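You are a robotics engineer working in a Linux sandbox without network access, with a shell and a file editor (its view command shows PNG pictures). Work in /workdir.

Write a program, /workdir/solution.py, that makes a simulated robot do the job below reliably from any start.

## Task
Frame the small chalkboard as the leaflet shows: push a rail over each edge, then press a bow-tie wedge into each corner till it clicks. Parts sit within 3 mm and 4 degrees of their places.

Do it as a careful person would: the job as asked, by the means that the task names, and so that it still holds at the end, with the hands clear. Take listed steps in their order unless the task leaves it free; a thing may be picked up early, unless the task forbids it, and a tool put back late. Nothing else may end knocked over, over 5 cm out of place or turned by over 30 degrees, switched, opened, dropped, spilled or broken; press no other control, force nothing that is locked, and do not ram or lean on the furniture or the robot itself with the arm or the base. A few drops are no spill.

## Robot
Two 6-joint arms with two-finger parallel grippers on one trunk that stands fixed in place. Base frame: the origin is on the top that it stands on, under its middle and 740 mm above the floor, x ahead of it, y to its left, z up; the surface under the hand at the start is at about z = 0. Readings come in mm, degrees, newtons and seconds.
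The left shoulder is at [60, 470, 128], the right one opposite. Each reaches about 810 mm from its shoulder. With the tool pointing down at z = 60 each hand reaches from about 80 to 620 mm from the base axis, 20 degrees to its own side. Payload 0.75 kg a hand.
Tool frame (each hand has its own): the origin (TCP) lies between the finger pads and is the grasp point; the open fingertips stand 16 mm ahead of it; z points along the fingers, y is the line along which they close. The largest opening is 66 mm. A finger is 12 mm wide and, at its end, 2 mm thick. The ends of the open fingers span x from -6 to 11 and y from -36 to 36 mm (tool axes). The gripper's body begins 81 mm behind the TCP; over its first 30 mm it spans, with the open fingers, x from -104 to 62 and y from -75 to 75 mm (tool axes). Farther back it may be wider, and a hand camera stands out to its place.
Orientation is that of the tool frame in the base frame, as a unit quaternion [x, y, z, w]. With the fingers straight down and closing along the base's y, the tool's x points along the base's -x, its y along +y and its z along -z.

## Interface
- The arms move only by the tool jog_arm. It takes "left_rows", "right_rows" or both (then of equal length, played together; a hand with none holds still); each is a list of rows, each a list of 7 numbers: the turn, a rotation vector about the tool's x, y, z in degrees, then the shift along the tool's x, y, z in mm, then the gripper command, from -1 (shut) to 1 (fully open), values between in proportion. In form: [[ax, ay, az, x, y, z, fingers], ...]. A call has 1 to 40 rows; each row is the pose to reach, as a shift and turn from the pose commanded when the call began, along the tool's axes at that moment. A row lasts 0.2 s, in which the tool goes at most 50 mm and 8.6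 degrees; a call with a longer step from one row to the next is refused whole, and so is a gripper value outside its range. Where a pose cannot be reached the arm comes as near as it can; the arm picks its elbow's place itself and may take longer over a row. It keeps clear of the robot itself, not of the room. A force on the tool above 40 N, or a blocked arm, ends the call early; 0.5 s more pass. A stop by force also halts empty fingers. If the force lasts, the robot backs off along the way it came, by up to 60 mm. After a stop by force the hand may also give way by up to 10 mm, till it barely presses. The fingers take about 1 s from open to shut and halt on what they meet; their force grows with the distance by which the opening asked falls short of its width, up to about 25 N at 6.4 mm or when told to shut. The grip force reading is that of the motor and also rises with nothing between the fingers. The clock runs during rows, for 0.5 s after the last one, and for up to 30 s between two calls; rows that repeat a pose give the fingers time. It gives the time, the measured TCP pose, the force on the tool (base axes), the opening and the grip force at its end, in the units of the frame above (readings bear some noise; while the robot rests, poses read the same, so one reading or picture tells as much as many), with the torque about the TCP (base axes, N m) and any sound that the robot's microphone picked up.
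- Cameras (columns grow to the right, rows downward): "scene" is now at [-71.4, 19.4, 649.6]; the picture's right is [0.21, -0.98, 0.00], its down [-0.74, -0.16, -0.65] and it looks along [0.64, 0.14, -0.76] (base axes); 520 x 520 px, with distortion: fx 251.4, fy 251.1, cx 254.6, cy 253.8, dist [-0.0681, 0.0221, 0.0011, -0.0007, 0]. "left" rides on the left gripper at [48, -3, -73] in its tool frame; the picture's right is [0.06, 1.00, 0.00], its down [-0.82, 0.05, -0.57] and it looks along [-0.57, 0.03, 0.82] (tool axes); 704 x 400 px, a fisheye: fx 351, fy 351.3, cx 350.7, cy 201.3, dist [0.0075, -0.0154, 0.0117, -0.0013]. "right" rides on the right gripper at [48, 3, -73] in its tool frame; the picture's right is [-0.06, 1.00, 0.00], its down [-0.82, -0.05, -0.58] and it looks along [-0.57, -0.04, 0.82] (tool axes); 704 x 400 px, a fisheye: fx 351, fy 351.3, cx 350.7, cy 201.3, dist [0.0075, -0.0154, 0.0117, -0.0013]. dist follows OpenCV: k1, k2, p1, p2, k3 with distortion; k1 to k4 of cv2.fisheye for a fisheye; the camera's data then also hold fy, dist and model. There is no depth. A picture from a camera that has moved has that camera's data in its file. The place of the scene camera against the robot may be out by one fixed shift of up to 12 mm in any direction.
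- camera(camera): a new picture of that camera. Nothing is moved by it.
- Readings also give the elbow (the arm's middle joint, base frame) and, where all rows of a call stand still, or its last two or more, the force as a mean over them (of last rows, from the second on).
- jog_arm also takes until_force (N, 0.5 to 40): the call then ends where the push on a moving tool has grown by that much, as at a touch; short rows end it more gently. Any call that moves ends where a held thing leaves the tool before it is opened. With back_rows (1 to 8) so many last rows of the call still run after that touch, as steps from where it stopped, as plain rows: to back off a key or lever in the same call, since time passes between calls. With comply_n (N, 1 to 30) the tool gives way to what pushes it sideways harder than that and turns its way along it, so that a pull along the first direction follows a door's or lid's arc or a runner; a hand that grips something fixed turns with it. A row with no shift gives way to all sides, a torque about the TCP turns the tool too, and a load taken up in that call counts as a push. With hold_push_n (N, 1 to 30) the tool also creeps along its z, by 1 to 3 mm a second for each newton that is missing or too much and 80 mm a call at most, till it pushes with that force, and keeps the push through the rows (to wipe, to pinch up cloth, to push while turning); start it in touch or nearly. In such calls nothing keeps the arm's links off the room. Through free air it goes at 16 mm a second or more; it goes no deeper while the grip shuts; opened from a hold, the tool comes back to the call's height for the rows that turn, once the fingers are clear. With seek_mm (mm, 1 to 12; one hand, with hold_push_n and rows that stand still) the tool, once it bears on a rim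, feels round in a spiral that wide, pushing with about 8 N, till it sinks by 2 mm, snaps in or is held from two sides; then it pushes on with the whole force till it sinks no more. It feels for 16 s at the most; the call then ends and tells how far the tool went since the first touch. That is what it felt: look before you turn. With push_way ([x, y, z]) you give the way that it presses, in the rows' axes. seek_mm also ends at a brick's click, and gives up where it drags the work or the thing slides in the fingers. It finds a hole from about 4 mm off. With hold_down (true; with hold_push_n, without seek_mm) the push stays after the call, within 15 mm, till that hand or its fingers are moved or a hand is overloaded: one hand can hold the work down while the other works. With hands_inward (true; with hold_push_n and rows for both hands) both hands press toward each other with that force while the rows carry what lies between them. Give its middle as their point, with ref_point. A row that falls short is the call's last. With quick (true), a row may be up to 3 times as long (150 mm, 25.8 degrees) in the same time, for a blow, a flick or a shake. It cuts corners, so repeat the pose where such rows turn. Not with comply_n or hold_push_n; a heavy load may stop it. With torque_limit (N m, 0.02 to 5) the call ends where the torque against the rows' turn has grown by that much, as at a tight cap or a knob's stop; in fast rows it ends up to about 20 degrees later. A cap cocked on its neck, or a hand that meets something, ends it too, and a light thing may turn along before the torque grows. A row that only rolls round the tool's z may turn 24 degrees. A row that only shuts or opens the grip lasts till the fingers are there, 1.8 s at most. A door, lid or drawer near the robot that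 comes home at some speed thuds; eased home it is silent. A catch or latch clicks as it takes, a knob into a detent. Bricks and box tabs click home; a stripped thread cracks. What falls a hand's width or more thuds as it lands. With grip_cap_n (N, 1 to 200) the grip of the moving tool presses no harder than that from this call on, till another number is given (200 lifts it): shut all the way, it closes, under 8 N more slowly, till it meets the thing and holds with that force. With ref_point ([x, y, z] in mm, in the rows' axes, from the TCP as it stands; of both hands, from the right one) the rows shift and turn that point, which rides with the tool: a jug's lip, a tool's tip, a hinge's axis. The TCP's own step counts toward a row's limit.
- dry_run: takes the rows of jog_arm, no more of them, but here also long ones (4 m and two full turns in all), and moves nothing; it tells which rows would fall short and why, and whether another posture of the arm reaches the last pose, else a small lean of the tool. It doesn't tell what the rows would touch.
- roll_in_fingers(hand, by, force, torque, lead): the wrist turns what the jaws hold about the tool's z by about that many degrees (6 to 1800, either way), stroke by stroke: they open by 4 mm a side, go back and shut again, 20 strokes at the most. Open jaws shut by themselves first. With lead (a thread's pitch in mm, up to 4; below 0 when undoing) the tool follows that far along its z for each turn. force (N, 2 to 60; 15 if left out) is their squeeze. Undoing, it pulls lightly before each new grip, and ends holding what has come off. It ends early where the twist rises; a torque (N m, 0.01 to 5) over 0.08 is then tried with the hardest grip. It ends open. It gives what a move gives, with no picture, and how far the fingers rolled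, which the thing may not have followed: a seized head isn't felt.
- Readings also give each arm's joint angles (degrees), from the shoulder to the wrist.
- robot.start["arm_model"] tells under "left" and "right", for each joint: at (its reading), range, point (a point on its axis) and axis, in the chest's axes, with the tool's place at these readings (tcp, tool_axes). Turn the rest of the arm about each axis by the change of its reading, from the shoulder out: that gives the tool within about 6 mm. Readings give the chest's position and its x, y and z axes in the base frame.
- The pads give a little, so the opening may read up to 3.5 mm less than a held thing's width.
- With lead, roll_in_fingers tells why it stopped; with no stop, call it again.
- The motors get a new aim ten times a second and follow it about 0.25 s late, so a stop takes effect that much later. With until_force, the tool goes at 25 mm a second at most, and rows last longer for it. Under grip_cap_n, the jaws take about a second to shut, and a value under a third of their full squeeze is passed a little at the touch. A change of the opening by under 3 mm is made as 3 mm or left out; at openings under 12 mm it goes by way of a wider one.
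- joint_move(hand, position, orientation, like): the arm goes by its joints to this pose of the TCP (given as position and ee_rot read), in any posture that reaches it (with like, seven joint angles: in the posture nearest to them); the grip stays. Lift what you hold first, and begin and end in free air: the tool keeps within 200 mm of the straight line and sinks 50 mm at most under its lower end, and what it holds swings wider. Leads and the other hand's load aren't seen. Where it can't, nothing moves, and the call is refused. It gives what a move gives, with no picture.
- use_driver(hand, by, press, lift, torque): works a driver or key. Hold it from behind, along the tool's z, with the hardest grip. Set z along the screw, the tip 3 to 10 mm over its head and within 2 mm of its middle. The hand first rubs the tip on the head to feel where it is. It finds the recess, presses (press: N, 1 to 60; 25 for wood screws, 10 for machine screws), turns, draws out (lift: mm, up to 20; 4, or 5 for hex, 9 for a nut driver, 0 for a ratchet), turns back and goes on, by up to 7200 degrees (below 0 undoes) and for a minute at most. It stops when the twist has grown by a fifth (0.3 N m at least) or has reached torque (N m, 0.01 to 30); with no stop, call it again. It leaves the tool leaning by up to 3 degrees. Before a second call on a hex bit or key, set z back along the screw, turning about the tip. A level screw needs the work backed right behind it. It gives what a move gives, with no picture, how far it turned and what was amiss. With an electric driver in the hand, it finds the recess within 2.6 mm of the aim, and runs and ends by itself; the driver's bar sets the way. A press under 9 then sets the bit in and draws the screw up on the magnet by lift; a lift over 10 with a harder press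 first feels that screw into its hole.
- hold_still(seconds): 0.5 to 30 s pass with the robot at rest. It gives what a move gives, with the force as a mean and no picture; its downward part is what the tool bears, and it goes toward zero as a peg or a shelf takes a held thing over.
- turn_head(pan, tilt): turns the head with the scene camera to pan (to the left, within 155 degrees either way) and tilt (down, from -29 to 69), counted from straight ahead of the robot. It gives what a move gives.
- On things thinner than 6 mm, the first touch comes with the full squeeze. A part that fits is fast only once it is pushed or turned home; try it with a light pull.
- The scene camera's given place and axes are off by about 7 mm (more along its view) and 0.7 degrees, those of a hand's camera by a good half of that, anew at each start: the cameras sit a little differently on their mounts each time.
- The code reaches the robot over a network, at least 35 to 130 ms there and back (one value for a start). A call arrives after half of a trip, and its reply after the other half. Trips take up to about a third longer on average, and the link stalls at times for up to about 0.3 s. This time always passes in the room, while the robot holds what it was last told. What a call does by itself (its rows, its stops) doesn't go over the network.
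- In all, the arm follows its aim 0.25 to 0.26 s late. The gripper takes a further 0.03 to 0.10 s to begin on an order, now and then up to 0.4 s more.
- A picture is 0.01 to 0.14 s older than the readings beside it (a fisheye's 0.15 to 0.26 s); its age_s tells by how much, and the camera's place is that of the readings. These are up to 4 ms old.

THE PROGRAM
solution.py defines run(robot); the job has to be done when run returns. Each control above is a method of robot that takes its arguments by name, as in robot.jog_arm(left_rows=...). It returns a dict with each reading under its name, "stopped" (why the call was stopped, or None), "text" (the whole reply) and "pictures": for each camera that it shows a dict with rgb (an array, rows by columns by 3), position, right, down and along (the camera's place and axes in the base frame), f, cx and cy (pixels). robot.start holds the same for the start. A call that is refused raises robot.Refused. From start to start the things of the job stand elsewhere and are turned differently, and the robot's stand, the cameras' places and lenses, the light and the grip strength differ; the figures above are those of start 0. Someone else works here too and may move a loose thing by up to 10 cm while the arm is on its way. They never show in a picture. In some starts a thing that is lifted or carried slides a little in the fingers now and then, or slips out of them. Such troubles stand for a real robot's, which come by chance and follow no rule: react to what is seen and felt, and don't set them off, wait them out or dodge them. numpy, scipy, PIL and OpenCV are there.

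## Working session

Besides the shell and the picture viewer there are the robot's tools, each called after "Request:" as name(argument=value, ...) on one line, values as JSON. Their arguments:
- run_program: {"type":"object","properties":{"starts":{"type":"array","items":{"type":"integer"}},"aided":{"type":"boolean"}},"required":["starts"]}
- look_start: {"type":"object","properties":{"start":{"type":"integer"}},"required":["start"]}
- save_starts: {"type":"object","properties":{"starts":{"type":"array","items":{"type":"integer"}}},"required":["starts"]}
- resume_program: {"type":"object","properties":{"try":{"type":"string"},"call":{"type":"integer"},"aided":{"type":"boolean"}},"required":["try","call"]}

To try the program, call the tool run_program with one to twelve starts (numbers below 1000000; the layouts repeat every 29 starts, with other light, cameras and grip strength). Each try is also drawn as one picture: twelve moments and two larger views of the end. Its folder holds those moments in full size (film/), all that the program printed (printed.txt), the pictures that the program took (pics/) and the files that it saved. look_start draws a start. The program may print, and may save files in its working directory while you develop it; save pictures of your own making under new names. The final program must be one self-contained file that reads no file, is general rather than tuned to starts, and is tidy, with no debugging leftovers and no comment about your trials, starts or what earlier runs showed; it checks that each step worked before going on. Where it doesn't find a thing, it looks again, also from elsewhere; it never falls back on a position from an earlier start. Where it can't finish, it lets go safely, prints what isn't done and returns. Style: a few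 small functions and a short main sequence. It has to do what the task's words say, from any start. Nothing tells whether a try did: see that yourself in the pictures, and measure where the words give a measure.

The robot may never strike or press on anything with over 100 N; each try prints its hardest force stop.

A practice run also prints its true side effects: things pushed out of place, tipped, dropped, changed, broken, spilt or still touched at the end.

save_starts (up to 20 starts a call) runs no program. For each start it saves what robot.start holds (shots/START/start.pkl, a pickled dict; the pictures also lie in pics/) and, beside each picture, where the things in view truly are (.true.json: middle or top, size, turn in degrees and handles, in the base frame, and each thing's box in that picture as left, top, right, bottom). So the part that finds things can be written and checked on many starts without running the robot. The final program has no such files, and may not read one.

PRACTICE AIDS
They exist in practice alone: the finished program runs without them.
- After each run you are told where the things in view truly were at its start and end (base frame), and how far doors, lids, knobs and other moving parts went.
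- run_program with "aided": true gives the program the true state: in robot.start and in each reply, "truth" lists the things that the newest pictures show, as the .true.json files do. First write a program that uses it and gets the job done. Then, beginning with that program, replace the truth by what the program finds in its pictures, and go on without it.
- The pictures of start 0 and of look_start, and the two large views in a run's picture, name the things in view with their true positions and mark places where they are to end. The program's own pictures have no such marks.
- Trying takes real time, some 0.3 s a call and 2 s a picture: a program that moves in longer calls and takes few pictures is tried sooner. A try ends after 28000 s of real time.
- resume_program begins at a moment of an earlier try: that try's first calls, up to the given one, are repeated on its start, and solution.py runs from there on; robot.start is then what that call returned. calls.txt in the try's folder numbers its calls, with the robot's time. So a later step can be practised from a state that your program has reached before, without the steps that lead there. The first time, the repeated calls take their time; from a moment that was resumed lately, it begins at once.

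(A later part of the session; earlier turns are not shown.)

```bash
cd /workdir; cat src/d_world.py src/f_finding.py
```

```text
# ---------------------------------------------------------------- what is known

class World:
    """One joint estimate of the robot's errors and of the parts' poses, and what else stands about."""

    def __init__(self, robot):
        self.robot, self.x, self.cov = robot, np.zeros(0), np.zeros((0, 0))
        self.board, self.parts, self.rails, self.wedges = None, [], {}, {}
        self.room, self.stray, self.phantoms, self.clicks, self.aims = None, None, [], 0, dict.fromkeys(EDGES, 0)
        self.left, self.right, self.head = Arm(self, 'left'), Arm(self, 'right'), Head(self)

    def add(self, sigmas):
        self.x = np.append(self.x, np.zeros(len(sigmas)))
        self.cov = block_diag(self.cov, np.diag(np.square(sigmas)))
        return slice(len(self.x) - len(sigmas), len(self.x))

    def frame(self):
        return [self.board, *self.rails.values()]

    def loose(self, shape=None):
        placed = self.frame() + list(self.wedges.values())
        return [part for part in self.parts if part not in placed and shape in (None, part.shape)]

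    def others(self, part):
        return [other for other in self.parts if other is not part]

    def allow_shift(self, sigma):
        for part in self.frame():
            part.put(part.pose, sigma)

    def home(self, edge, out=0.0):
        """The pose of the rail of an edge, or that many mm short of it."""
        return shifted(shifted(self.board.pose, 0, 0, edge), 0, -92 - out)

    def centre_board(self):
        """Once its edges are hidden in the rails, the board is where they are."""
        offs = [relative(shifted(rail.pose, 0, 92, -edge), self.board.pose) for edge, rail in self.rails.items()]
        if (np.ptp(offs, axis=0) < [7, 7, 3]).all():
            self.board.put(shifted(self.board.pose, *np.median(offs, 0)), 0.5)

    def meeting(self, corner):
        """The two rails of a corner, which is named after the edge that it follows."""
        return self.rails[corner], self.rails[(corner + 90) % 360]

    def pockets(self, corner):
        """The wedge's pose in a corner by each of its two rails."""
        return [shifted(rail.pose, 90 * end, 2, 45 * end) for rail, end in zip(self.meeting(corner), (1, -1))]

    def socket(self, corner):
        one, other = self.pockets(corner)
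        return shifted(one, *relative(other, one) / 2)


class Part:
    """A thing that lies flat at height z, with its pose (x, y, yaw) kept in the world's estimate."""

    def __init__(self, world, shape, pose):
        self.world, self.shape, self.slot = world, shape, world.add(np.zeros(3))
        self.z, self.missed, self.tried = 0.0, False, []
        self.put(pose, 6)

    @property
    def pose(self):
        return self.world.x[self.slot].copy()

    def put(self, pose, sigma):
        """The part may have moved: it is now about at pose."""
        world = self.world
        world.x[self.slot] = pose
        world.cov[self.slot, self.slot] += np.diag([1, 1, 9 if self.shape is WEDGE else 0.5]) * sigma**2
        if self not in world.parts:
            world.parts.append(self)

    def points(self, pose=None):
        pose = self.pose if pose is None else pose
        return self.shape.points @ rz(pose[2]).T + on_mat(pose, self.z)

    def distance(self, points):
        return self.shape.distance((points - on_mat(self.pose, self.z)) @ rz(self.pose[2]))


def misfit(part, goal):
    """About how far the ends of a rail, or the board's corners, are from where they belong."""
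    return norm(relative(part.pose, goal) * [1, 1, 1.6])


class Room:
    """The free space round all that is neither mat nor part, from one picture of the head camera."""
    CELL, LEVEL = 5.0, 10.0

    def __init__(self, picture, parts):
        self.grid = grid_around((340, 130), 700, self.CELL)
        levels = np.arange(0, 300, self.LEVEL)
        standing = np.ones(self.grid.shape[:2], bool)
        for part in parts:
            standing &= ~covered(self.grid, part.shape, part.pose, 12)
        height = np.zeros(standing.shape)
        for z in levels:
            standing &= picture.from_above('mat', self.grid, z) < 0.2
            height += self.LEVEL * standing
        # Low things may be open at their edge, so they count as high as what is right behind it.
        low = (height > 25) & (height <= 200)
        height = np.where(low, maximum_filter(height * low, 13), height * (height > 200))
        # The tall things are leaflets, which lean back from their foot.
        behind_foot = np.zeros(height.shape)
        for k in range(1, height.shape[1]):
            behind_foot[:, k] = (behind_foot[:, k - 1] + self.CELL) * (height[:, k] > 0)
        beyond_mat = (height[:, abs(self.grid[0, :, 0] - 420) < 220] > 200).mean(1) > 0.9
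        height = np.where(height > 200, np.minimum(height, 2 * behind_foot), height)
        # What stands on the next table keeps back from its edge.
        height[beyond_mat] = np.minimum(height, 0.8 * self.CELL * distance_transform_edt(height))[beyond_mat]
        self.free = self.CELL * np.array([distance_transform_edt(height <= z) - distance_transform_edt(height > z)
                                          for z in levels - self.LEVEL * (levels > 0)], np.float32)

    def clearance(self, points):
        """Level distance from each point to the nearest obstacle of its height."""
        cells = (points - on_mat(self.grid[0, 0])) / [self.CELL, self.CELL, self.LEVEL]
        return map_coordinates(self.free, np.moveaxis(cells, -1, 0)[[2, 1, 0]], order=1, mode='nearest')


class Eye:
    """A camera whose errors are part of the world's estimate."""
    load = None

    def in_hand(self):
        return [self.load.seen()] if self.load else []

    def measure(self, picture, reach, part=None, offset=(0, 0)):
        """Fits the frame, and a part if one is given, to a picture; tells whether they are really there.

        The offset tells about how far from their places they seem to lie."""
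        world, n = self.world, len(self.world.x)
        parts = list(dict.fromkeys([part or world.board] + world.frame()))
        everything = list(dict.fromkeys(parts + world.parts))
        in_hand = self.in_hand()

        def placed(x):
            p, R = self.camera(x)
            p, R = p + x[n:n + 3], turn(x[n + 3:]) @ R
            return [(part.shape, R.T @ rz(x[part.slot][2]), R.T @ (on_mat(x[part.slot], part.z) - p))
                    for part in everything] + in_hand

        jitter = np.diag(np.square([0.3] * 3 + [0.1] * 3))
        x, cov, share, shares = fit(picture, placed, np.append(world.x, np.zeros(6)), block_diag(world.cov, jitter),
                                    reach, len(parts), -np.pad(offset, (n, 4)))
        if part and part.shape is RAIL:
            good = shares[0] > 0.3 and ends_seen(picture, *placed(x))
        else:
            good = min(shares) > 0.33 if part else share > 0.5
        if good:
            world.x, world.cov = x[:n].copy(), cov[:n, :n]
            picture.p, picture.R = self.camera()
        return good

    def measure_socket(self, picture, corner):
        """Measures the frame, and then each half of one socket by its rim alone."""
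        rails = self.world.meeting(corner)

        def placed(x):
            p, R = self.camera()
            return [(pocket, R.T @ rz(rail.pose[2]), R.T @ (on_mat(rail.pose[:2] + shift) - p))
                    for pocket, rail, shift in zip(POCKETS, rails, x.reshape(2, 2))] + self.in_hand()

        for sigma, reach in (1.2, 10), (5, 36):
            self.world.allow_shift(sigma)
            self.measure(picture, reach)
            x, _, share, _ = fit(picture, placed, np.zeros(4), np.eye(4), 6, 2)
            if share > 0.65:
                for rail, shift in zip(rails, x.reshape(2, 2)):
                    rail.put(rail.pose + [*shift, 0], 0.3)
                return True
        return False


class Head(Eye):
    def __init__(self, world):
        self.world, self.slot = world, world.add([9.0] * 3 + [0.7] * 3)
        self.pan = world.robot.start['head pan, tilt'][0]

    def picture(self, pan=0, tilt=55):
        self.world.robot.turn_head(pan=self.pan + pan, tilt=tilt)
        picture = Picture(self.world.robot.camera(camera='scene')['pictures']['scene'])
        self.stated = picture.p, picture.R
        picture.p, picture.R = self.camera()
        return picture

    def camera(self, x=None):
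        errors = (self.world.x if x is None else x)[self.slot]
        return self.stated[0] + errors[:3], self.stated[1] @ turn(errors[3:])


# ---------------------------------------------------------------- finding the parts

def tool_axes(yaw, lean):
    """Fingers down and leaning away from the camera's side, which faces the direction yaw."""
    return rz(yaw) @ ry(-lean) @ DOWN


def view(arm, target, yaw, lean, distance):
    """A picture of a point from some distance, or None if the arm cannot get there."""
    R = tool_axes(yaw, lean)
    p = target - R @ (distance * ry(-22) @ UP + arm.mount[0])
    if arm.effort(p, R) < 10 and arm.can_reach(p, R):
        arm.travel(p, R)
        return arm.picture()


def facing(arm, point):
    return bearing(point - arm.base)


def calibrate(arm):
    """Finds the arm's errors from its fingertips and from several views of the board."""
    world, good = arm.world, 0
    arm.open_to(66)
    if not arm.find_fingers([world.robot.start['pictures'][arm.name], arm.picture().data]):
        raise Trouble(f'the {arm.name} camera does not show the fingers')
    if arm is world.left:
        views = [(0, 0, 270), (-50, 0, 230), (-110, 0, 230), (-160, 0, 240), (-60, 15, 230), (50, -10, 230)]
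    else:
        ahead = facing(arm, world.board.pose)
        views = [(ahead + side, lean, distance) for side, lean, distance in [
            (0, 30, 380), (-28, 35, 430), (-28, 25, 330), (0, 10, 300), (28, 25, 330), (28, 35, 430)]]
    for yaw, lean, distance in views:
        picture = view(arm, on_mat(world.board.pose, 10), yaw, lean, distance)
        if picture:
            _, pose = next(search(picture, BOARD, world.board.pose, 80, cell=3))
            good += arm.measure(picture, 24, offset=(pose - world.board.pose)[:2])
    if good < 2:
        raise Trouble(f'the {arm.name} camera does not find the board')
    arm.calibrated = True


def use(arm):
    """Gets an arm ready for work, with the other one out of its way."""
    (arm.world.right if arm is arm.world.left else arm.world.left).park()
    if not arm.calibrated:
        calibrate(arm)
    return arm


def find_board(world):
    world.right.park()
    world.left.park()
    for pan, tilt in HEAD_VIEWS:
        picture = world.head.picture(pan, tilt)
        score, pose = next(search(picture, BOARD, np.array([330, 150]), 400, cell=3))
        if score > 0.6:
            world.board = Part(world, BOARD, [*pose[:2], wrap(pose[2], 90)])
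            world.head.measure(picture, 4)
            world.room = Room(picture, [world.board])
            use(world.left)
            return
    raise Trouble('the board was not found')


def pictures_of_mat(world):
    """Pictures from the head and then, for as long as more are asked for, from the hands."""
    for pan, tilt in HEAD_VIEWS:
        yield world.head.picture(pan, tilt)
    for arm, x, y in [(world.left, 350, 100), (world.left, 450, 400), (world.left, 250, 350), (world.left, 320, 600),
                      (world.left, 170, 100), (world.right, 250, -180), (world.right, 470, -170)]:
        target = np.array([x, y, 0.0])
        yield view(use(arm), target, facing(arm, target), 0, 300)


def follow_board(world, picture):
    """Notices if the board has been moved; its rails then count as loose."""
    before = world.board.pose
    score, pose = next(search(picture, BOARD, before, 130, cell=3))
    pose[2] = before[2] + wrap(pose[2] - before[2], 90)
    # A rail hides an edge, which makes the board seem to lie farther from it.
    railed = any(part.shape is RAIL and norm((part.pose - before)[:2]) < 115 for part in world.parts)
    if score > 0.55 and misfit(world.board, pose) > (20 if railed else 11):
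        for part in [*world.wedges.values(), world.board]:
            part.put(shifted(pose, *relative(part.pose, before)), 6)
        world.rails = {}
        world.head.measure(picture, 4)
        raise Trouble('the board has been moved')


def survey(world):
    """Finds all the loose parts anew. A rail that lies at an edge of the board counts as that edge's."""
    world.right.park()
    world.left.park()
    pictures = filter(None, pictures_of_mat(world))
    overview = next(pictures)
    follow_board(world, overview)
    earlier = world.loose()
    world.parts = [part for part in world.parts if part not in earlier]
    for picture in itertools.chain([overview], pictures):
        for shape, least in (RAIL, 0.5), (WEDGE, 0.35):
            missing = 4 - sum(part.shape is shape for part in world.parts)
            matches = search(picture, shape, np.array([330, 170]), 520, world.parts + world.phantoms, cell=3)
            for _, pose in itertools.islice(itertools.takewhile(lambda m: m[0] > least, matches), missing):
                same = [part for part in earlier if part.shape is shape and norm((part.pose - pose)[:2]) < 8]
                if same:
                    world.parts.append(same[0])
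                else:
                    Part(world, shape, pose)
        if picture is overview:
            world.room = Room(picture, world.parts)
        if len(world.parts) == 9:
            break
    else:
        # What is not to be seen on the mat may lie on another part, or right beside it.
        shape = WEDGE if sum(part.shape is RAIL for part in world.parts) == 4 else RAIL
        world.phantoms, world.stray = [], Part(world, shape, random.choice(world.parts + earlier).pose)
        world.stray.missed = True
        raise Trouble('not all parts were found')
    for edge, rail in itertools.product(EDGES, world.loose(RAIL)):
        if norm(relative(rail.pose, world.home(edge, STANDOFF / 2)) * [0.35, 1, 1.6]) < STANDOFF:
            world.rails.setdefault(edge, rail)


def stud_seen(picture, R, t):
    """Whether the top of a wedge with these axes and this middle bears the brass stud."""
    spot = t + 7 * R[:, 2] + grid_around((0, 0), 4.5, 0.5) @ picture.R.T[:2]
    return (sample(picture.maps['brass'], picture.pixels((spot - picture.p) @ picture.R)) > 0.5).any()


def look(arm, part):
    """Measures a part from close by; tells whether it lies as it was thought to."""
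    def upright():
        return arm.measure(picture, 10, part) and (
            part.shape is RAIL or stud_seen(picture, np.eye(3), on_mat(part.pose, part.z) + WEDGE.middle))

    world, picture, before = arm.world, arm.picture(), part.pose
    if not upright():
        spin = 12 if part.shape is RAIL else 90
        score, pose = next(search(picture, part.shape, before, 24, world.others(part),
                                  (before[2] - spin, before[2] + spin + 1), 1.5))
        for along in relative(before, pose)[0], 0, -10, 10:
            part.put(shifted(pose, along, 0), 3)
            if score > 0 and upright():
                break
        else:
            part.put(before, 3)
            world.rails = {edge: rail for edge, rail in world.rails.items() if rail is not part}
            if part.missed:
                world.stray = part
            part.missed = True
            raise Trouble('a part is not where it was')
    part.missed = False
    if part is world.stray:
        world.stray = None
    return norm((part.pose - before)[:2]) < 8 and abs(wrap(part.pose[2] - before[2])) < 12
```

```bash
cd /workdir; cat src/c_pictures.py; cat dev/v.py; cd dev; python v.py 83/156 1123 1141 1193 1210 cols=2
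```

```text
# ---------------------------------------------------------------- pictures

def above(value, limit, softness):
    return 0.5 + 0.5 * np.tanh((value - limit) / (2 * softness))


def sample(image, uv):
    uv = uv.astype(np.float32)
    return cv2.remap(image, uv[..., 0], uv[..., 1], cv2.INTER_LINEAR, borderValue=np.nan)


class Picture:
    """A picture with its lens and a map (0 to 1) for each material."""

    def __init__(self, data):
        self.data = data
        self.R = np.array([data['right'], data['down'], data['along']], float).T
        self.R = Rotation.from_matrix(self.R).as_matrix()
        self.p = np.array(data['position'], float)
        self.rgb = cv2.GaussianBlur(data['rgb'].astype(np.float32), (0, 0), 0.7) + 4
        r, g, b = np.log(self.rgb).transpose(2, 0, 1)
        green = (r - g < -0.08) & (b < g) & (g > 3.8)
        if green.sum() < 500:
            green[:] = True
        red, blue, light = (v - np.median(v[green]) for v in (r - g, b - g, g))
        close_up = data['model'] == 'fisheye'
        glint_on_wood = close_up * above(red - blue, 0.16, 0.02) * above(white_tophat(light, 15), 0.2, 0.03)
        # Sunlight makes the mat and the dark wood yellower than they are in the shade.
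        sun_on_mat, sun_on_walnut = np.clip(-blue, 0, 0.12), np.clip(-0.6 * (light + 0.55), 0, 0.3)
        self.maps = {
            'light': light,
            'mat': above(sun_on_mat - red, -0.09, 0.02),
            'dark': above(-light, 0.3, 0.06),
            'brown': np.maximum(above(red, 0.25, 0.035), glint_on_wood),
            'brass': above(-blue - red / 2, 0.18, 0.03),
            'walnut': (above(red - blue, 0.17, 0.03) * above(blue + sun_on_walnut, -0.22, 0.03)
                       * above(-light, 0.25, 0.07)),
            'slate': above(red, 0.08, 0.02) * above(blue, 0.03, 0.03) * above(-light, 0.25, 0.06)}

    def pixels(self, X):
        """Pixels of points given in the camera's frame."""
        d, k = self.data, self.data['dist']
        x, y, z = np.moveaxis(X, -1, 0)
        if d['model'] == 'fisheye':
            r = np.hypot(x, y) + 1e-9
            t = np.arctan2(r, z)
            gain = t * np.polyval([*k[::-1], 1], t * t) / r
            u, v = x * gain, y * gain
        else:
            x, y = x / np.maximum(z, 1), y / np.maximum(z, 1)
            r2 = x * x + y * y
            gain = np.polyval([k[4], k[1], k[0], 1], r2)
            u = x * gain + 2 * k[2] * x * y + k[3] * (r2 + 2 * x * x)
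            v = y * gain + 2 * k[3] * x * y + k[2] * (r2 + 2 * y * y)
        return np.stack([u * d['f'] + d['cx'], v * d['fy'] + d['cy']], -1)

    def hide(self, points, margin):
        """Marks the hull of points (camera's frame) as not seen."""
        hull = cv2.convexHull(np.int32(np.round(self.pixels(points))))
        for image in self.maps.values():
            cv2.fillConvexPoly(image, hull, np.nan)
            cv2.polylines(image, [hull], True, np.nan, 2 * margin)

    def from_above(self, material, grid, z):
        """A material's map over a grid of places at height z; NaN where it is not seen."""
        points = np.dstack([grid, np.full(grid.shape[:2], z)])
        return sample(self.maps[material], self.pixels((points - self.p) @ self.R))

    def edges(self, shape, R, t, others, reach):
        """Finds the contour of a shape at (R, t), among others, within reach pixels.

        Gives the points found, their pixels and normals, and the points that could have been seen."""
        X = shape.points @ R.T + t
        i = shape.outline(-R.T @ t) & (~shape.is_rim | (reach <= 6))
        for other, M, origin in others:
            # An edge does not show in front of a thing of its own colour either.
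            depth = np.where(shape.is_rim | (other is not shape), 1, 3)[:, None]
            i &= ~other.hides((X * depth - origin) @ M, -origin @ M)
        i = np.flatnonzero(i)
        if not len(i):
            return i, np.zeros((0, 2)), np.zeros((0, 2)), i
        X = X[i]
        uv = self.pixels(X)
        normal = (self.pixels(X + 0.1 * shape.along[i] @ R.T) - uv)[:, ::-1] * [1, -1]
        outward = self.pixels(X + 0.1 * (shape.face + shape.next_face)[i] @ R.T) - uv
        normal *= (np.sign((normal * outward).sum(1)) / (norm(normal) + 1e-9))[:, None]
        s = np.arange(-reach - 3, reach + 3.1, 0.5)
        lines = uv[:, None] + normal[:, None] * s[:, None]
        profile = np.where(shape.is_rim[i, None], 2 * sample(self.maps['light'], lines),
                           sample(self.maps[shape.material], lines))
        drop = -7.5 * gaussian_filter1d(profile, 2.5, order=1, mode='nearest', truncate=2.4)
        in_view = i[np.isfinite(drop[:, len(s) // 2])]
        colours = np.nan_to_num(sample(self.rgb, lines))
        slope = norm(gaussian_filter1d(colours, 1.2, axis=1, order=1, mode='nearest'))
        # A wedge's faces take on the colour of what is near, so right at its contour any contrast counts.
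        drop = np.nan_to_num(np.maximum(drop, slope / 13) if shape is WEDGE and reach <= 6 else drop)
        rows, columns = np.arange(len(uv)), np.arange(len(s))
        k = np.argmax(drop * np.exp(-0.5 * (s / reach)**2) * (abs(s) <= reach), 1)
        peak = np.argmax(slope * (abs(columns - k[:, None]) <= 3), 1).clip(1, len(s) - 2)
        a, b, c = (slope[rows, peak + step] for step in (-1, 0, 1))
        found = (drop[rows, k] > 0.3) & (b >= a) & (b >= c)
        offset = s[peak] + 0.25 * (a - c) / np.minimum(a - 2 * b + c, -1e-6)
        return i[found], (uv + normal * offset[:, None])[found], normal[found], in_view


def fit(picture, placed, x0, cov, reach, count=1, hint=0.0):
    """Refines the estimate (x0, cov), from x0 + hint on, till the first count things placed(x) match the picture.

    A thing is (shape, R, t). Gives the new estimate, the share of their contours that fits, and for
    the first thing that share among its lengthwise edges and among its other ones."""
    x, x0, prior = np.append(x0 + hint, 0.0), np.append(x0, 0.0), np.linalg.inv(block_diag(cov, 0.25))
    for reach in [r for r in (36, 24, 16, 10, 6, 4, 3, 2) if r <= reach]:
        things = placed(x[:-1])
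        edges = [picture.edges(*things[k], things[:k] + things[k + 1:], reach) for k in range(count)]

        def misses(x):
            return [((picture.pixels(shape.points[i] @ R.T + t) - uv) * normal).sum(1) + x[-1]
                    for (shape, R, t), (i, uv, normal, _) in zip(placed(x[:-1]), edges)]

        miss = np.concatenate(misses(x))
        J = np.array([np.concatenate(misses(x + step)) - miss for step in 0.01 * np.eye(len(x))]).T / 0.01
        scale, start = max(0.5, reach / 6), x
        for _ in range(8):
            weighted = J.T / (1 + ((miss + J @ (x - start)) / scale)**2) / max(1.25, scale)**2
            information = prior + weighted @ J
            x = start + np.linalg.solve(information, prior @ (x0 - start) - weighted @ miss)
    fitting, in_view = [e[0][abs(miss) < 1.2] for miss, e in zip(misses(x), edges)], [e[3] for e in edges]
    lengthwise = abs(things[0][0].along[:, 0]) > 0.9
    share = sum(map(len, fitting)) / max(sum(map(len, in_view)), 20)
    shares = [kind[fitting[0]].sum() / max(kind[in_view[0]].sum(), 8) for kind in (lengthwise, ~lengthwise)]
    return x[:-1], np.linalg.inv(information)[:-1, :-1], share, shares


def ends_seen(picture, rail, *others):
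    """Whether the ends of a rail (shape, R, t) match the picture when they may shift a little on their own."""
    _, R, t = rail
    x, _, share, _ = fit(picture, lambda x: [(ENDS, R, t + R[:, :2] @ x), *others], np.zeros(2), 2 * np.eye(2), 6)
    return share > 0.5 and norm(x) < 3


def grid_around(centre, radius, cell):
    steps = np.arange(-(radius // cell), radius // cell + 1) * cell
    return np.stack(np.meshgrid(centre[0] + steps, centre[1] + steps), -1)


def stencil(shape, yaw, cell, grow=0.0):
    """Top view of a shape, grown by some mm, as a small map."""
    half = int((norm(np.array(shape.footprint)).max() + 14) / cell)
    image = np.zeros((8 * half + 4, 8 * half + 4), np.float32)
    corners = np.int32((np.array(shape.footprint) @ rz(yaw)[:2, :2].T * 4 / cell + 4 * half + 1.5) * 16)
    cv2.fillPoly(image, [corners], 1, shift=4)
    if grow:
        cv2.polylines(image, [corners], True, 1, int(8 * grow / cell), shift=4)
    return cv2.resize(image, None, fx=0.25, fy=0.25, interpolation=cv2.INTER_AREA)


def search(picture, shape, centre, radius, others=(), yaws=None, cell=2.0):
    """Yields (score, pose) of a shape's matches within radius of centre, the best first."""
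    heights, period, step, gap = {BOARD: ([10], 90, 3, 0), RAIL: ([1, 11, 20], 360, 3, 0),
                                  WEDGE: ([7], 180, 12, 5)}[shape]
    grid = grid_around(centre, radius + norm(np.array(shape.footprint)).max() + 14, cell)
    solid = np.min([picture.from_above(shape.material, grid, z) for z in heights], 0)
    bare = picture.from_above('mat', grid, heights[0]) - solid / 2 if shape is WEDGE else 1 - solid
    solid, bare = np.nan_to_num(solid - 0.5), np.nan_to_num(bare - 0.5)
    if shape is BOARD:
        solid = grey_closing(solid, 9)  # wipes out the lettering
    best, best_yaw = np.full(solid.shape, -1.0), np.zeros(solid.shape)
    for yaw in np.arange(*(yaws or (0, period)), step):
        inside = stencil(shape, yaw, cell)
        ring = stencil(shape, yaw, cell, gap + 9) - stencil(shape, yaw, cell, gap)
        score = cv2.filter2D(solid, -1, inside / inside.sum()) + cv2.filter2D(bare, -1, ring / ring.sum())
        best_yaw[score > best] = yaw
        best = np.maximum(best, score)
    best[(norm(grid - centre[:2]) > radius) | (grid[..., 0] < 50)] = -1
    for part in others:
        best[covered(grid, part.shape, part.pose, 16 if part.shape is shape else 6)] = -1
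    while True:
        at = np.unravel_index(best.argmax(), best.shape)
        pose = np.append(grid[at], best_yaw[at])
        yield best[at], pose
        best[covered(grid, shape, pose, 16)] = -1


def covered(points, shape, pose, margin):
    """Which of the points (x, y) lie within a margin of the box round a shape."""
    local = (points[..., :2] - pose[:2]) @ rz(pose[2])[:2, :2]
    return (abs(local) <= np.max(np.abs(shape.footprint), 0) + margin).all(-1)


"""v.py run calls... [sc=1] [base=map] [crop=x0,y0,x1,y1] [cols=2] [before]"""
from lib import *
import mont
opt=dict(a.split('=') for a in sys.argv if '=' in a); calls=[int(a) for a in sys.argv[2:] if a.isdigit()]
ims=[]; sc=float(opt.get('sc',1))
for l in getlog(sys.argv[1]):
    if l['call'] in calls:
        W,A,P=restore(l,'before' not in sys.argv)
        for base in opt.get('base','').split(','):
            im=overlay(P,[] if 'raw' in sys.argv else seen(A,W.parts,W.jit),sc,base=base or None)
            if 'crop' in opt:
                x0,y0,x1,y1=[int(int(v)*sc) for v in opt['crop'].split(',')]; im=im[y0:y1,x0:x1].copy()
            cv2.putText(im,f"{l['call']} {l['tag']}",(5,15),0,.5,(0,255,255),1); ims.append(im)
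mont.mont(ims,'/workdir/dev/m1.png',int(opt.get('cols',2)))
```

View /workdir/dev/m1.png

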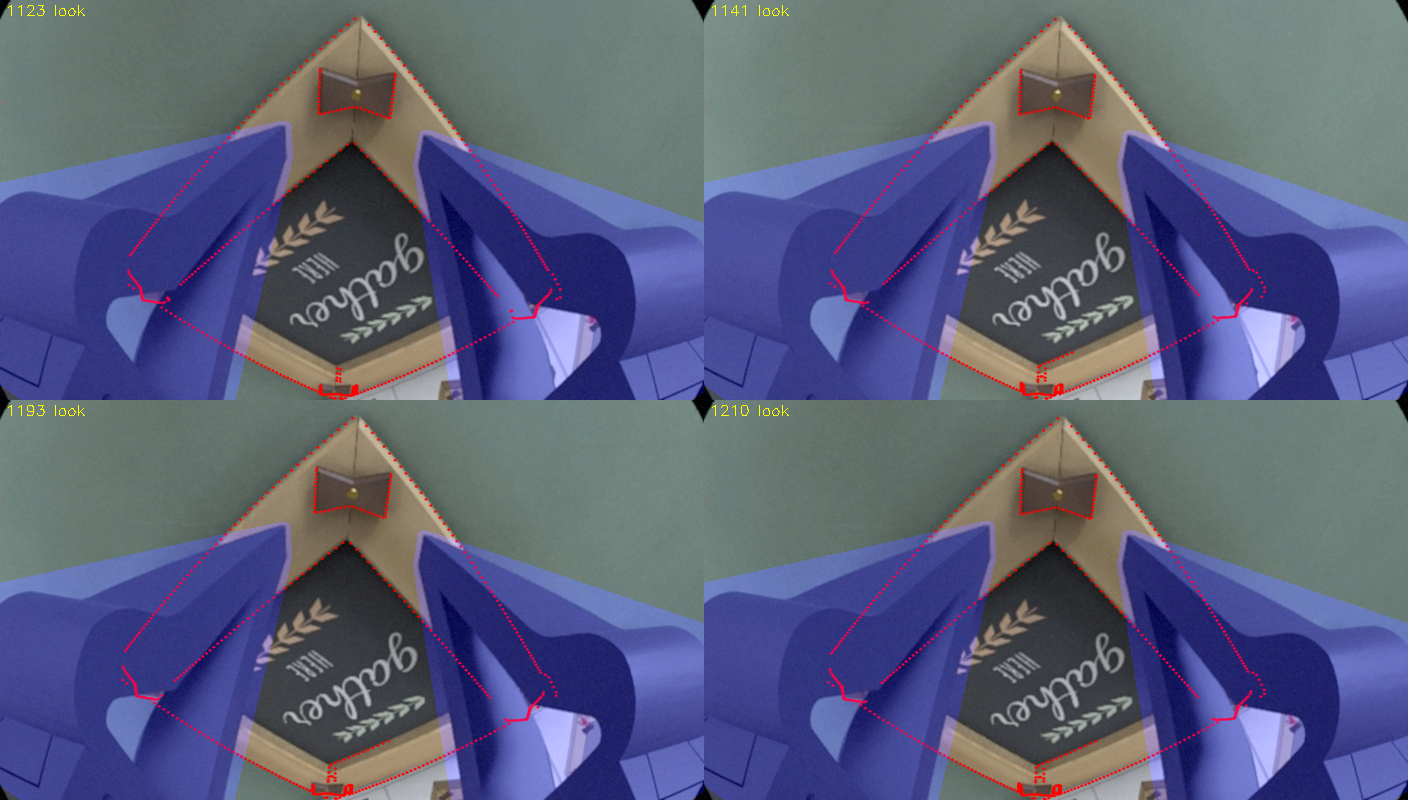

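```bash
cd /workdir; cat dev/lib.py | head -60; cat src/b_shapes.py; cd dev; python v.py 83/156 1123 1210 cols=2 sc=5 crop=300,50,420,140 base=,walnut
```

```text
import glob,json,pickle,os,sys
import os
for f in sorted(glob.glob('/workdir/src/[a-y]_*.py')): exec(compile(open(f).read(),f,'exec'))
np.set_printoptions(precision=2,suppress=True,linewidth=200)
SH=dict(B=BOARD,R=RAIL,W=WEDGE)
def load(f):
    j=json.load(open(f[:-4]+'.json')); j['rgb']=cv2.imread(f)[...,::-1].copy(); return j
class FakeRobot:
    def __init__(s,start): s.start=start
def overlay(picture,things,sc=1,gamma=.7,base=None):
    im=np.uint8(255*(picture.data['rgb'][...,::-1]/255.)**gamma) if base is None else cv2.cvtColor(np.uint8(255*np.nan_to_num(picture.maps[base]).clip(0,1)),cv2.COLOR_GRAY2BGR)
    im=cv2.resize(im,None,fx=sc,fy=sc,interpolation=cv2.INTER_CUBIC)
    for k,(shape,R,t) in enumerate(things):
        i=shape.outline(-R.T@t)
        for other,M,o in things[:k]+things[k+1:]: i&=~other.hides((shape.points@R.T+t-o)@M,-o@M)
        for u in picture.pixels(shape.points[i]@R.T+t):
            if np.isfinite(u).all() and abs(u).max()<2000: cv2.circle(im,np.int32(((u+.5)*sc-.5)*16),12,(0,0,255),-1,cv2.LINE_AA,4)
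    m=cv2.resize(np.uint8(np.isnan(picture.maps['mat'])),None,fx=sc,fy=sc,interpolation=cv2.INTER_NEAREST); im[m>0,0]=np.minimum(im[m>0,0].astype(int)+70,255)
    return im
def seen(arm,parts,jit=np.zeros(6)):
    p,R=arm.camera(); p,R=p+jit[:3],turn(jit[3:])@R
    return [(a.shape,R.T@rz(a.pose[2]),R.T@(on_mat(a.pose,a.z)-p)) for a in parts]+([arm.load.seen()] if arm.load else [])
_fit=fit
def fit(*a):
    global LAST
    LAST=_fit(*a); return LAST
def rundir(run): return sorted(glob.glob('/workdir/runs/%03d_start%s'%(int(str(run).split('/')[0]),(str(run)+'/*').split('/')[1])))[0]
def getlog(run):
    L=pickle.load(open(rundir(run)+'/log.pkl','rb'))
    for l in L:
        if 'data' in l: l['data']['rgb']=cv2.imdecode(l['data']['png'],1)[...,::-1].copy()
    return L
def start(n): return pickle.load(open(f'/workdir/shots/{n}/start.pkl','rb'))
def mkpart(W,nm,slot,z):
    p=Part.__new__(Part); p.world,p.shape,p.slot,p.z=W,SH[nm],slot,z; return p
def restore(l,after=False):
    """world, arm and picture as they were at a log entry"""
    W=World(FakeRobot(start(0))); A=getattr(W,l['arm']); A.read(l['reply'])
    P=Picture(l['data']); A.mount=A.mount[0],A.reading[1].T@P.R
    W.x=l['x'].copy(); W.cov=np.float64(l['cov']); parts=l['parts']; ld=l['load']; W.jit=np.zeros(6)
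    if after and 'x1' in l: W.x=l['x1'][:-6].copy(); parts=l['parts1']; W.jit=l['x1'][-6:]
    if after and 'load1' in l: ld=l['load1']
    W.parts=[mkpart(W,*p) for p in parts]
    W.board=[p for p in W.parts if p.shape is BOARD][0]
    if ld:
        A.load=Load.__new__(Load); A.load.arm,A.load.part,A.load.R,A.load.t=A,mkpart(W,ld[0],None,0),ld[1],ld[2]
    return W,A,A.picture(l['data'])
def unsnap(path):
    import io,zlib
    class U(pickle.Unpickler):
        def persistent_load(s,k): return globals()[k[1]]
    W,n=U(io.BytesIO(zlib.decompress(open(path,'rb').read()))).load(); W.room.free=np.float32(W.room.free); [p.__dict__.setdefault('tried',[]) for p in W.parts]; return W
# ---------------------------------------------------------------- shapes

class Shape:
    """Points along the edges of a thing made of convex pieces (which may join at x = 0)."""

    def __init__(self, material, pieces, spacing, footprint=None, rims=()):
        self.material, self.footprint, self.pieces = material, footprint, np.array(pieces)
        self.middle = UP * self.pieces[..., 2].max() / 2
        self.hull = np.unique(ConvexHull(np.vstack(pieces)).equations.round(4), axis=0)
        edges = []
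        for corners in map(np.array, pieces):
            hull = ConvexHull(corners)
            faces = hull.equations[:, :3]
            for i, k in itertools.product(range(len(faces)), range(3)):
                j = hull.neighbors[i, k]
                a, b = corners[np.delete(hull.simplices[i], k)]
                if j > i and faces[i] @ faces[j] < 0.9999 and (a[0] or b[0]):
                    edges.append((a, b, faces[i], faces[j], False))
        for rim in map(np.array, rims):
            for a, b in zip(rim, rim[1:]):
                inward = rim.mean(0) - (a + b) / 2
                edges.append((a, b, UP, inward / norm(inward) - UP, True))
        rows = []
        for a, b, *rest in edges:
            n = max(1, int(norm(b - a) / (1 if rest[-1] else spacing)))
            rows += [(a + (b - a) * (k + 0.5) / n, (b - a) / norm(b - a), *rest) for k in range(n)]
        self.points, self.along, self.face, self.next_face, self.is_rim = map(np.array, zip(*rows))

    def only(self, kept):
        """The same shape with just some of its points."""
        shape = copy.copy(self)
        for name in 'points', 'along', 'face', 'next_face', 'is_rim':
            setattr(shape, name, getattr(self, name)[kept])
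        return shape

    def outline(self, eye):
        """Which of the points lie on a contour as seen from eye."""
        sight = eye - self.points
        return self.is_rim | ((sight * self.face).sum(1) * (sight * self.next_face).sum(1) < 0)

    def distance(self, points):
        """About how far points in the shape's frame are outside it."""
        return (points @ self.hull[:, :3].T + self.hull[:, 3]).max(-1)

    def hides(self, points, eye):
        """Which of the points are behind the shape or right beside it, as seen from eye."""
        rate = (eye - points) @ self.hull[:, :3].T + 1e-9
        crossing = (1.5 - points @ self.hull[:, :3].T - self.hull[:, 3]) / rate
        return np.where(rate < 0, crossing, 0).max(1).clip(0) < np.where(rate > 0, crossing, 1).min(1)


def pocket_rim(end):
    """Rim of the half socket in the mitre at one end (1 or -1) of a rail."""
    corners = [(5.25, 0), (9.2, 14.2), (-9.2, 14.2), (-5.25, 0)]
    return [[end * x, y, 22] for x, y, _ in (shifted(np.array([90, 2, 135]), *c) for c in corners)]


def wedge_half(end):
    """Corners of one half of a wedge, which is chamfered above and below."""
    return [[end * x, sign * (4.97 + x * 0.29 - inset), z] for z, inset in ((0, 1.4), (1.4, 0), (12.7, 0), (14, 1.3))
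            for x in (0, 14.05 - inset) for sign in (-1, 1)]


def finger_tip(sign, width):
    """Corners of the last 30 mm of a finger, in the tool frame."""
    return [[x, sign * (width / 2 + y), z]
            for xs, ys, z in [((9.1, -0.8), (-0.56, 1.06), 16), ((14.4, -14.1), (3.56, 16.5), -14)]
            for x in xs for y in ys]


RAIL_PROFILE = [(-18, 0), (18, 0), (18, 19.8), (15.8, 22), (-15.8, 22), (-18, 19.8)]
BOARD = Shape('slate', [list(itertools.product((-80, 80), (-80, 80), (6, 10)))], 5,
              [(-80, -80), (80, -80), (80, 80), (-80, 80)])
RAIL = Shape('brown', [[(end * (92 - y), y, z) for end in (-1, 1) for y, z in RAIL_PROFILE]], 4,
             [(-110, -18), (110, -18), (74, 18), (-74, 18)], [pocket_rim(1), pocket_rim(-1)])
POCKETS = [RAIL.only(RAIL.is_rim & (end * RAIL.points[:, 0] > 0)) for end in (1, -1)]
ENDS = RAIL.only(abs(RAIL.along[:, 0]) < 0.9)
WEDGE = Shape('walnut', [wedge_half(1), wedge_half(-1)], 1.5,
              [(-14, -9), (0, -5), (14, -9), (14, 9), (0, 5), (-14, 9)])
FINGERS = Shape('dark', [finger_tip(sign, 66) for sign in (-1, 1)], 2)
TIP = np.array([4.0, 0.0, 17.9])
HAND_POINTS = np.array([(x, sign * y, z) for sign in (-1, 1) for x, y, z in [
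    (4, 27, 10), (-14, 37, -14), (14, 37, -14), (-28, 43, -60), (28, 43, -60), (-25, 75, -81), (25, 75, -81),
    (62, 10, -73), (-65, 35, -100), (-104, 35, -105), (-104, 35, -145), (45, 45, -200), (-45, 45, -200)]])
```

View /workdir/dev/m1.png

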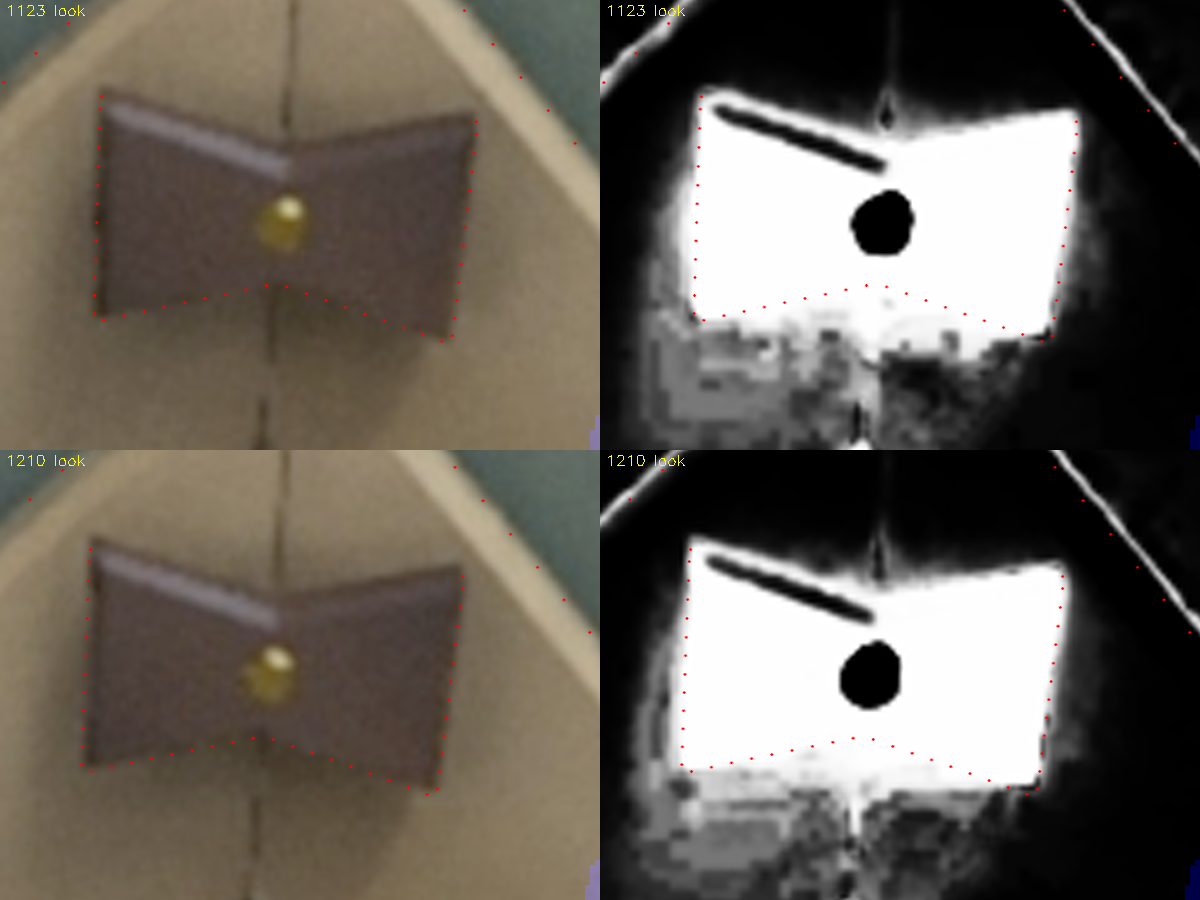

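```bash
cd /workdir; awk '$1>=215 && $1<=600' runs/083_start150/trace.txt | grep -v -E 'lined up|\. move' | cut -c1-330 | head -120
```

```text
218      measure True [0.97 0.95 1.  ] ends 1.00 0.0 R[ 359.39  276.63 -178.93] jit 0.20 0.03 [-2.31  0.78 -0.9 ] [ 0.17 -0.06 -0.37] [ 0.56 -0.09 -0.24] [-1.66 -3.86  0.13]
221      . nudge [-1.6  -3.89 -0.13] got [-0.86 -3.59  0.25] -0.13 lead [ 0.44 -0.24 -0.22] F [1.4 0.6 0.2]
222      measure True [0.96 0.95 0.98] ends 0.98 0.2 R[ 359.06  273.64 -179.18] jit 0.15 0.07 [-1.74  0.26 -0.69] [ 0.14 -0.06 -0.37] [ 0.6  -0.09 -0.25] [-1.32 -0.93 -0.14]
225      . nudge [-1.3  -0.95  0.14] got [-1.04 -1.48  0.24] 0.11 lead [ 0.02 -0.11  0.06] F [ 2.9 -2.3  0.3]
226      measure True [0.97 0.97 0.98] ends 0.98 0.1 R[ 358.22  272.5  -179.08] jit 0.36 0.14 [-0.68 -0.27 -0.36] [ 0.12 -0.04 -0.37] [ 0.64 -0.09 -0.26] [-0.48  0.15 -0.05]
229      look left R[ 358.22  272.5  -179.08]
230        measure True [0.97 0.91 1.  ] ends 1.00 0.0 R[ 357.87  272.57 -179.03] jit 0.18 0.08 [-0.4  -0.84 -0.06] [ 0.12 -0.22 -0.1 ] [ 0.69 -0.08 -0.26] [-0.17  0.07  0.  ]
230       -> True 0.2s
230  SNAP 230
230  fit_wedge  270
230    close_corner  270
235         gaps [-1.18 -0.92  0.21] [-0.47 -2.33  0.48] [-0.33 -1.72 -0.46] [-1.27  0.02 -0.23] share 1.00
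235    survey 
238      board 0.64 [6. 3.] -0.8
238     -> B[358.95 180.44   0.8 ] R[266.05 178.52 -88.98] R[361.16  87.68   0.81] R[451.28 182.94  90.33] R[ 357.3   272.68 -179.21] W[ 258. -172.   84.] W[510. 545.  24.] W[ 531. -124.   96.] W[366. 590.  12.] 0.7s
238    fetch  W[366. 590.  12.] ([270.4   88.49 -44.08] [270.4   88.49 135.92]) 16 (left)
238      easiest <26> W[366. 590.  12.] 16 14
240       -> (left [-0.  -4.  22.4]y-90l0s0 [270.4   88.49 -44.08]) 0.0s
242      look left W[366. 590.  12.]
243        measure True [0.95 0.75 1.  ]  W[364.39 591.74  26.04] jit 0.29 0.16
243       -> False 0.2s
243      easiest <26> W[364.39 591.74  26.04] 16 14
245       -> (left [-0.   -1.34 24.4 ]y90l20s0 [270.4   88.49 -44.08]) 0.0s
248      look left W[364.39 591.74  26.04]
249        measure True [0.95 0.92 0.97]  W[364.74 591.77  26.03] jit 0.23 0.06
249       -> True 0.2s
249      grasp left [365.33 590.57  24.4 ] y116l20s0 28 3
255      load [0.74 0.76 0.67] [-0.3  -0.12  1.85  0.01 -0.02 -0.04] w 26.9
255    insert left 270 [270.4   88.49 -44.08]
255      carry left [270.4   88.49 -44.08] 22
257        load [0.86 0.85 0.9 ] [ 0.02 -0.13  0.18 -0.01 -0.03 -0.02] w 26.9
257         gaps [-1.44 -0.86  0.19] [-0.14 -1.93  0.53] [-0.01 -2.1  -0.09] [-1.48  0.14 -0.63] share 0.97
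258      sink left [ 6.6  -0.13 24.14] [274.33  85.38  20.6 ] 0
265        . bow [0.2 -0.3 27.9] F1 [0.2 -0.0 24.0] F-0 [0.3 -0.2 23.6] F0 [0.2 -0.3 22.5] F1 [0.1 -0.4 22.0] F7 n 5
266       -> -1.44 0.0s
267      carry left [270.72  88.85 -43.84] 22
269        load [0.91 0.88 1.  ] [-0.04 -0.14  0.04  0.   -0.45 -0.04] w 26.9
269         gaps [-1.47 -0.83  0.34] [-0.2  -2.41  0.45] [ 0.12 -2.15 -0.12] [-1.38  0.19 -0.67] share 0.99
270      sink left [ 6.49 -0.14 24.16] [271.05  88.84  20.64] 4
296        . bow [-0.0 0.2 32.0] F2 [-0.1 0.4 30.2] F2 [-0.4 1.3 27.3] F0 [0.0 0.1 25.1] F1 [0.0 0.1 25.3] F2 [0.2 0.1 23.2] F0 [0.4 -0.1 22.4] F1 [0.4 -0.0 22.1] F2 [0.5 -0.0 22.0] F5 s[0.6 0.6 21.9] F8 [0.9 0.4 21.8] F13 s[1.1 0.2 21.7] F14 n 13
297       -> -1.16 0.1s
298      carry left [271.07  88.86 -43.76] 22
300        load [0.91 0.88 1.  ] [-0.02 -0.16  0.13  0.   -0.71 -0.04] w 26.9
300         gaps [-0.28 -1.26  0.39] [ 0.1  -2.45  0.42] [-0.36 -2.45 -0.3 ] [-0.81 -0.98 -0.51] share 0.99
301      sink left [ 6.38 -0.17 24.26] [271.44  88.94  20.64] 4
319        . bow [0.2 -0.6 31.4] F2 [-0.5 0.2 27.8] F0 [-0.3 -0.4 27.1] F2 [0.2 -0.6 26.3] F3 [0.1 0.2 23.5] F-0 [0.3 0.1 23.3] F1 [0.2 0.0 21.9] F3 [0.3 -0.1 21.9] F4 [0.3 -0.2 21.9] F7 s[0.7 -0.0 21.9] F8 [0.7 -0.1 21.8] F9 s[0.9 -0.3 21.6] F13 n 15
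320       -> -1.07 0.1s
321      carry left [271.46  88.96 -43.92] 22
323        load [0.93 0.91 1.  ] [-0.1  -0.15 -0.11  0.01 -0.44 -0.05] w 26.9
323         gaps [ 0.41 -1.1   0.33] [-0.59 -2.22  0.24] [-0.09 -2.4  -0.05] [-0.97 -1.87 -0.51] share 1.00
324      sink left [ 6.23 -0.16 24.12] [272.11  89.11  20.64] 4
346        . bow [-0.3 0.6 26.5] F1 [0.0 0.6 25.8] F2 [-0.3 0.7 22.4] F1 [-0.2 0.6 22.4] F2 [-0.1 0.5 22.3] F7 s[0.9 0.3 22.0] F8 [1.0 0.2 22.0] F6 s[1.0 0.7 22.0] F6 [1.1 0.5 21.9] F7 s[1.6 0.1 22.0] F10 [1.7 0.1 22.0] F10 s[1.9 -0.0 21.9] F12 n 18
347       -> -1.27 0.1s
348      carry left [271.57  88.56 -43.86] 22
350        load [0.88 0.88 0.9 ] [-0.07 -0.16 -0.01  0.04  0.28 -0.12] w 26.9
350         gaps [-0.85 -1.06  0.06] [-0.51 -2.06  0.23] [-0.29 -2.26  0.31] [-1.16 -2.07 -0.6 ] share 1.00
351      sink left [ 6.19 -0.17 24.04] [271.46  87.3   20.64] 4
369        . bow [-0.3 -0.1 30.6] F2 [-0.1 -0.0 29.2] F2 [0.0 -0.2 28.3] F1 [-0.4 0.3 25.7] F0 [-0.2 0.2 24.7] F2 [-0.1 -0.6 23.1] F1 [-0.1 -0.4 21.9] F4 [-0.1 -0.5 21.8] F4 [-0.1 -0.6 21.8] F6 s[0.3 -0.7 21.9] F6 [0.4 -0.8 21.9] F9 s[0.8 -1.0 21.8] F11 n 15
370       -> -1.22 0.1s
371      carry left [272.03  87.9  -43.66] 22
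373        load [1.02 1.03 1.  ] [-0.05 -0.17  0.03  0.03  0.09 -0.1 ] w 26.9
373         gaps [-1.47 -0.95  0.11] [-0.7  -2.19  0.14] [-0.52 -2.51  0.41] [-0.95 -1.91 -0.67] share 1.00
374      sink left [ 6.15 -0.17 24.  ] [273.31  88.93  20.64] 4
401        . bow [-0.1 -0.0 27.6] F1 [-0.3 0.0 25.3] F-0 [-0.3 0.1 25.0] F1 [-0.3 0.2 23.2] F1 [-0.3 0.3 22.3] F2 [-0.3 0.2 22.3] F5 [-0.1 0.1 22.3] F6 s[0.2 -0.0 22.2] F9 [0.3 -0.1 22.1] F8 s[0.5 -0.7 21.9] F10 [0.5 -0.7 21.9] F8 s[0.9 -0.9 21.8] F12 n 17
402       -> -1.30 0.1s
403      carry left [272.22  87.79 -43.61] 22
405        load [1.02 1.   1.11] [-0.05 -0.18  0.04  0.05  0.3  -0.15] w 26.9
405         gaps [-2.06 -1.05  0.07] [-0.59 -2.59 -0.03] [-0.12 -2.43  0.74] [-0.88 -2.17 -0.78] share 1.00
406      sink left [ 6.12 -0.19 23.97] [271.34  86.72  20.64] 4
427        . bow [0.3 0.2 34.1] F1 [0.5 0.2 33.1] F2 [-0.2 0.3 31.4] F0 [-0.4 0.7 29.2] F0 [0.3 -0.6 27.8] F0 [0.2 -0.5 26.6] F1 [0.0 0.2 24.7] F0 [-0.0 0.2 24.5] F0 [-0.0 -0.5 23.3] F1 [-0.0 -0.4 22.0] F2 [-0.0 -0.5 22.0] F6 s[0.4 -0.0 22.0] F10 n 12
428       -> -1.42 0.1s
429      carry left [272.47  87.9  -43.68] 22
431        load [0.95 0.97 0.9 ] [-0.02 -0.2   0.14  0.03  0.14 -0.11] w 26.9
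431         gaps [-1.84 -1.39  0.21] [-0.82 -2.49 -0.27] [-0.11 -2.52  0.92] [-0.98 -2.36 -0.85] share 1.00
432      sink left [ 6.09 -0.2  24.05] [272.63  87.36  20.64] 4
455        . bow [0.2 0.2 34.7] F2 [0.0 0.8 31.2] F-1 [0.3 -0.7 30.5] F2 [0.2 -0.5 29.3] F0 [0.0 -0.2 28.3] F1 [0.0 -0.7 27.3] F2 [-0.2 0.1 25.3] F1 [-0.2 0.1 25.1] F1 [-0.0 0.4 22.4] F1 [-0.1 0.0 22.0] F3 [-0.1 -0.0 21.9] F7 s[0.3 0.5 21.9] F12 n 13
456       -> -1.23 0.1s
457      !! insert Trouble('a wedge does not go into its socket')
457    !! fit_wedge Trouble('a wedge does not go into its socket')
457  let_go right
457  let_go left
459    set_down left [363.73 589.18  24.69] y116l20s0
462      release left
466  recover 
466    locate left W[362.06 590.24  26.35] [362.06 590.24  26.35]
470      measure False [0. 0. 0.]  B[359.14 180.27   0.8 ] jit 0.00 0.00
473      measure False [0. 0. 0.]  B[359.14 180.27   0.8 ] jit 0.00 0.00
477      measure True [0.85 0.   0.  ]  B[359.   180.28   0.83] jit 0.10 0.05
477     -> ([[0.9, -0.42, 0.08], [0.43, 0.89, -0.16], [-0.0, 0.18, 0.98]], array([360.42, 590.94,  -0.98])) 1.6s
477  fit_wedge  270
477    close_corner  270
482         gaps [-1.22 -1.44  0.31] [-0.37 -3.73  0.05] [-0.04 -1.87  0.06] [-1.02 -2.01 -0.43] share 0.99
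482      steer  R[363.3   87.12   0.97] -58 
485        look left R[363.3   87.12   0.97]
486          measure True [0.96 0.86 0.97] ends 0.97 0.0 R[363.48  86.85   1.17] jit 0.13 0.09 [ 1.34 -0.31  0.47] [ 2.54 -1.33  0.24] [ 1.43 -0.07  0.2 ] [ 1.49 -0.11  0.12]
486         -> True 0.2s
486        grasp left [309.49  85.74  30.4 ] y1l0s0 36
492        measure True [0.94 0.94 0.97] ends 0.97 0.0 R[363.48  86.17   1.35] jit 0.16 0.10 [ 1.68 -0.34  0.43] [ 2.55 -2.    0.44] [ 1.35 -0.    0.16] [1.52 0.06 0.15]
495        . nudge [-2.21  0.3  -0.44] got [-2.31  0.02  0.08] -0.45 lead [ 0.36  0.12 -0.24] F [-1.6  1.8 -1. ]
496        measure True [0.99 0.91 1.03] ends 0.96 0.0 R[361.29  85.91   0.91] jit 0.23 0.07 [ 1.71 -0.43  0.26] [ 0.35 -2.21 -0.  ] [ 1.34 -0.01  0.17] [1.53 0.08 0.16]
499        look left R[361.29  85.91   0.91]
500          measure True [0.96 0.95 0.98] ends 0.87 0.0 R[361.34  85.42   0.98] jit 0.31 0.06 [ 1.76 -0.42  0.44] [ 0.38 -2.7   0.07] [ 1.03 -0.21  0.12] [1.42 0.2  0.26]
500         -> True 0.2s
504         gaps [-0.69  0.55  0.28] [-2.38 -2.66  0.05] [-0.07 -1.73 -0.11] [-0.73 -1.17 -0.22] share 1.00
504    survey 
507      board 0.64 [6. 3.] -1.0
507     -> B[359.38 179.66   0.96] R[267.19 177.23 -88.79] R[361.23  85.87   0.93] R[451.56 182.91  90.88] R[ 356.91  272.13 -179.02] W[ 258. -172.   84.] W[510. 545.  24.] W[ 531. -124.   96.] W[360.96 589.8   25.34] 0.6s
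507    fetch  W[360.96 589.8   25.34] ([271.15  86.85 -43.93] [271.15  86.85 136.07]) 16 (left)
507      easiest <26> W[360.96 589.8   25.34] 16 14
509       -> (left [ -0.   -10.91  20.5 ]y-90l-30s0 [271.15  86.85 -43.93]) 0.0s
511      look left W[360.96 589.8   25.34]
512        measure True [0.78 0.56 1.  ]  W[361.81 589.85  26.58] jit 0.01 0.00
512       -> True 0.2s
512      grasp left [366.7  580.09  20.5 ] y-63l-30s0 28 3
518      load [0.97 1.03 0.25] [-1.49 -0.    3.22  0.03  0.06 -0.1 ] w 26.9
518    insert left 270 [271.15  86.85 -43.93]
518      carry left [271.15  86.85 -43.93] 22
520        load [0.76 0.74 0.5 ] [-0.94 -0.01  1.92  0.02  0.06 -0.07] w 26.9
520         gaps [-0.75  0.69  0.33] [-2.17 -2.43  0.06] [-0.07 -1.72 -0.11] [-0.5  -0.78 -0.27] share 0.15
520      !! insert Trouble('the rails do not meet in a corner')
```

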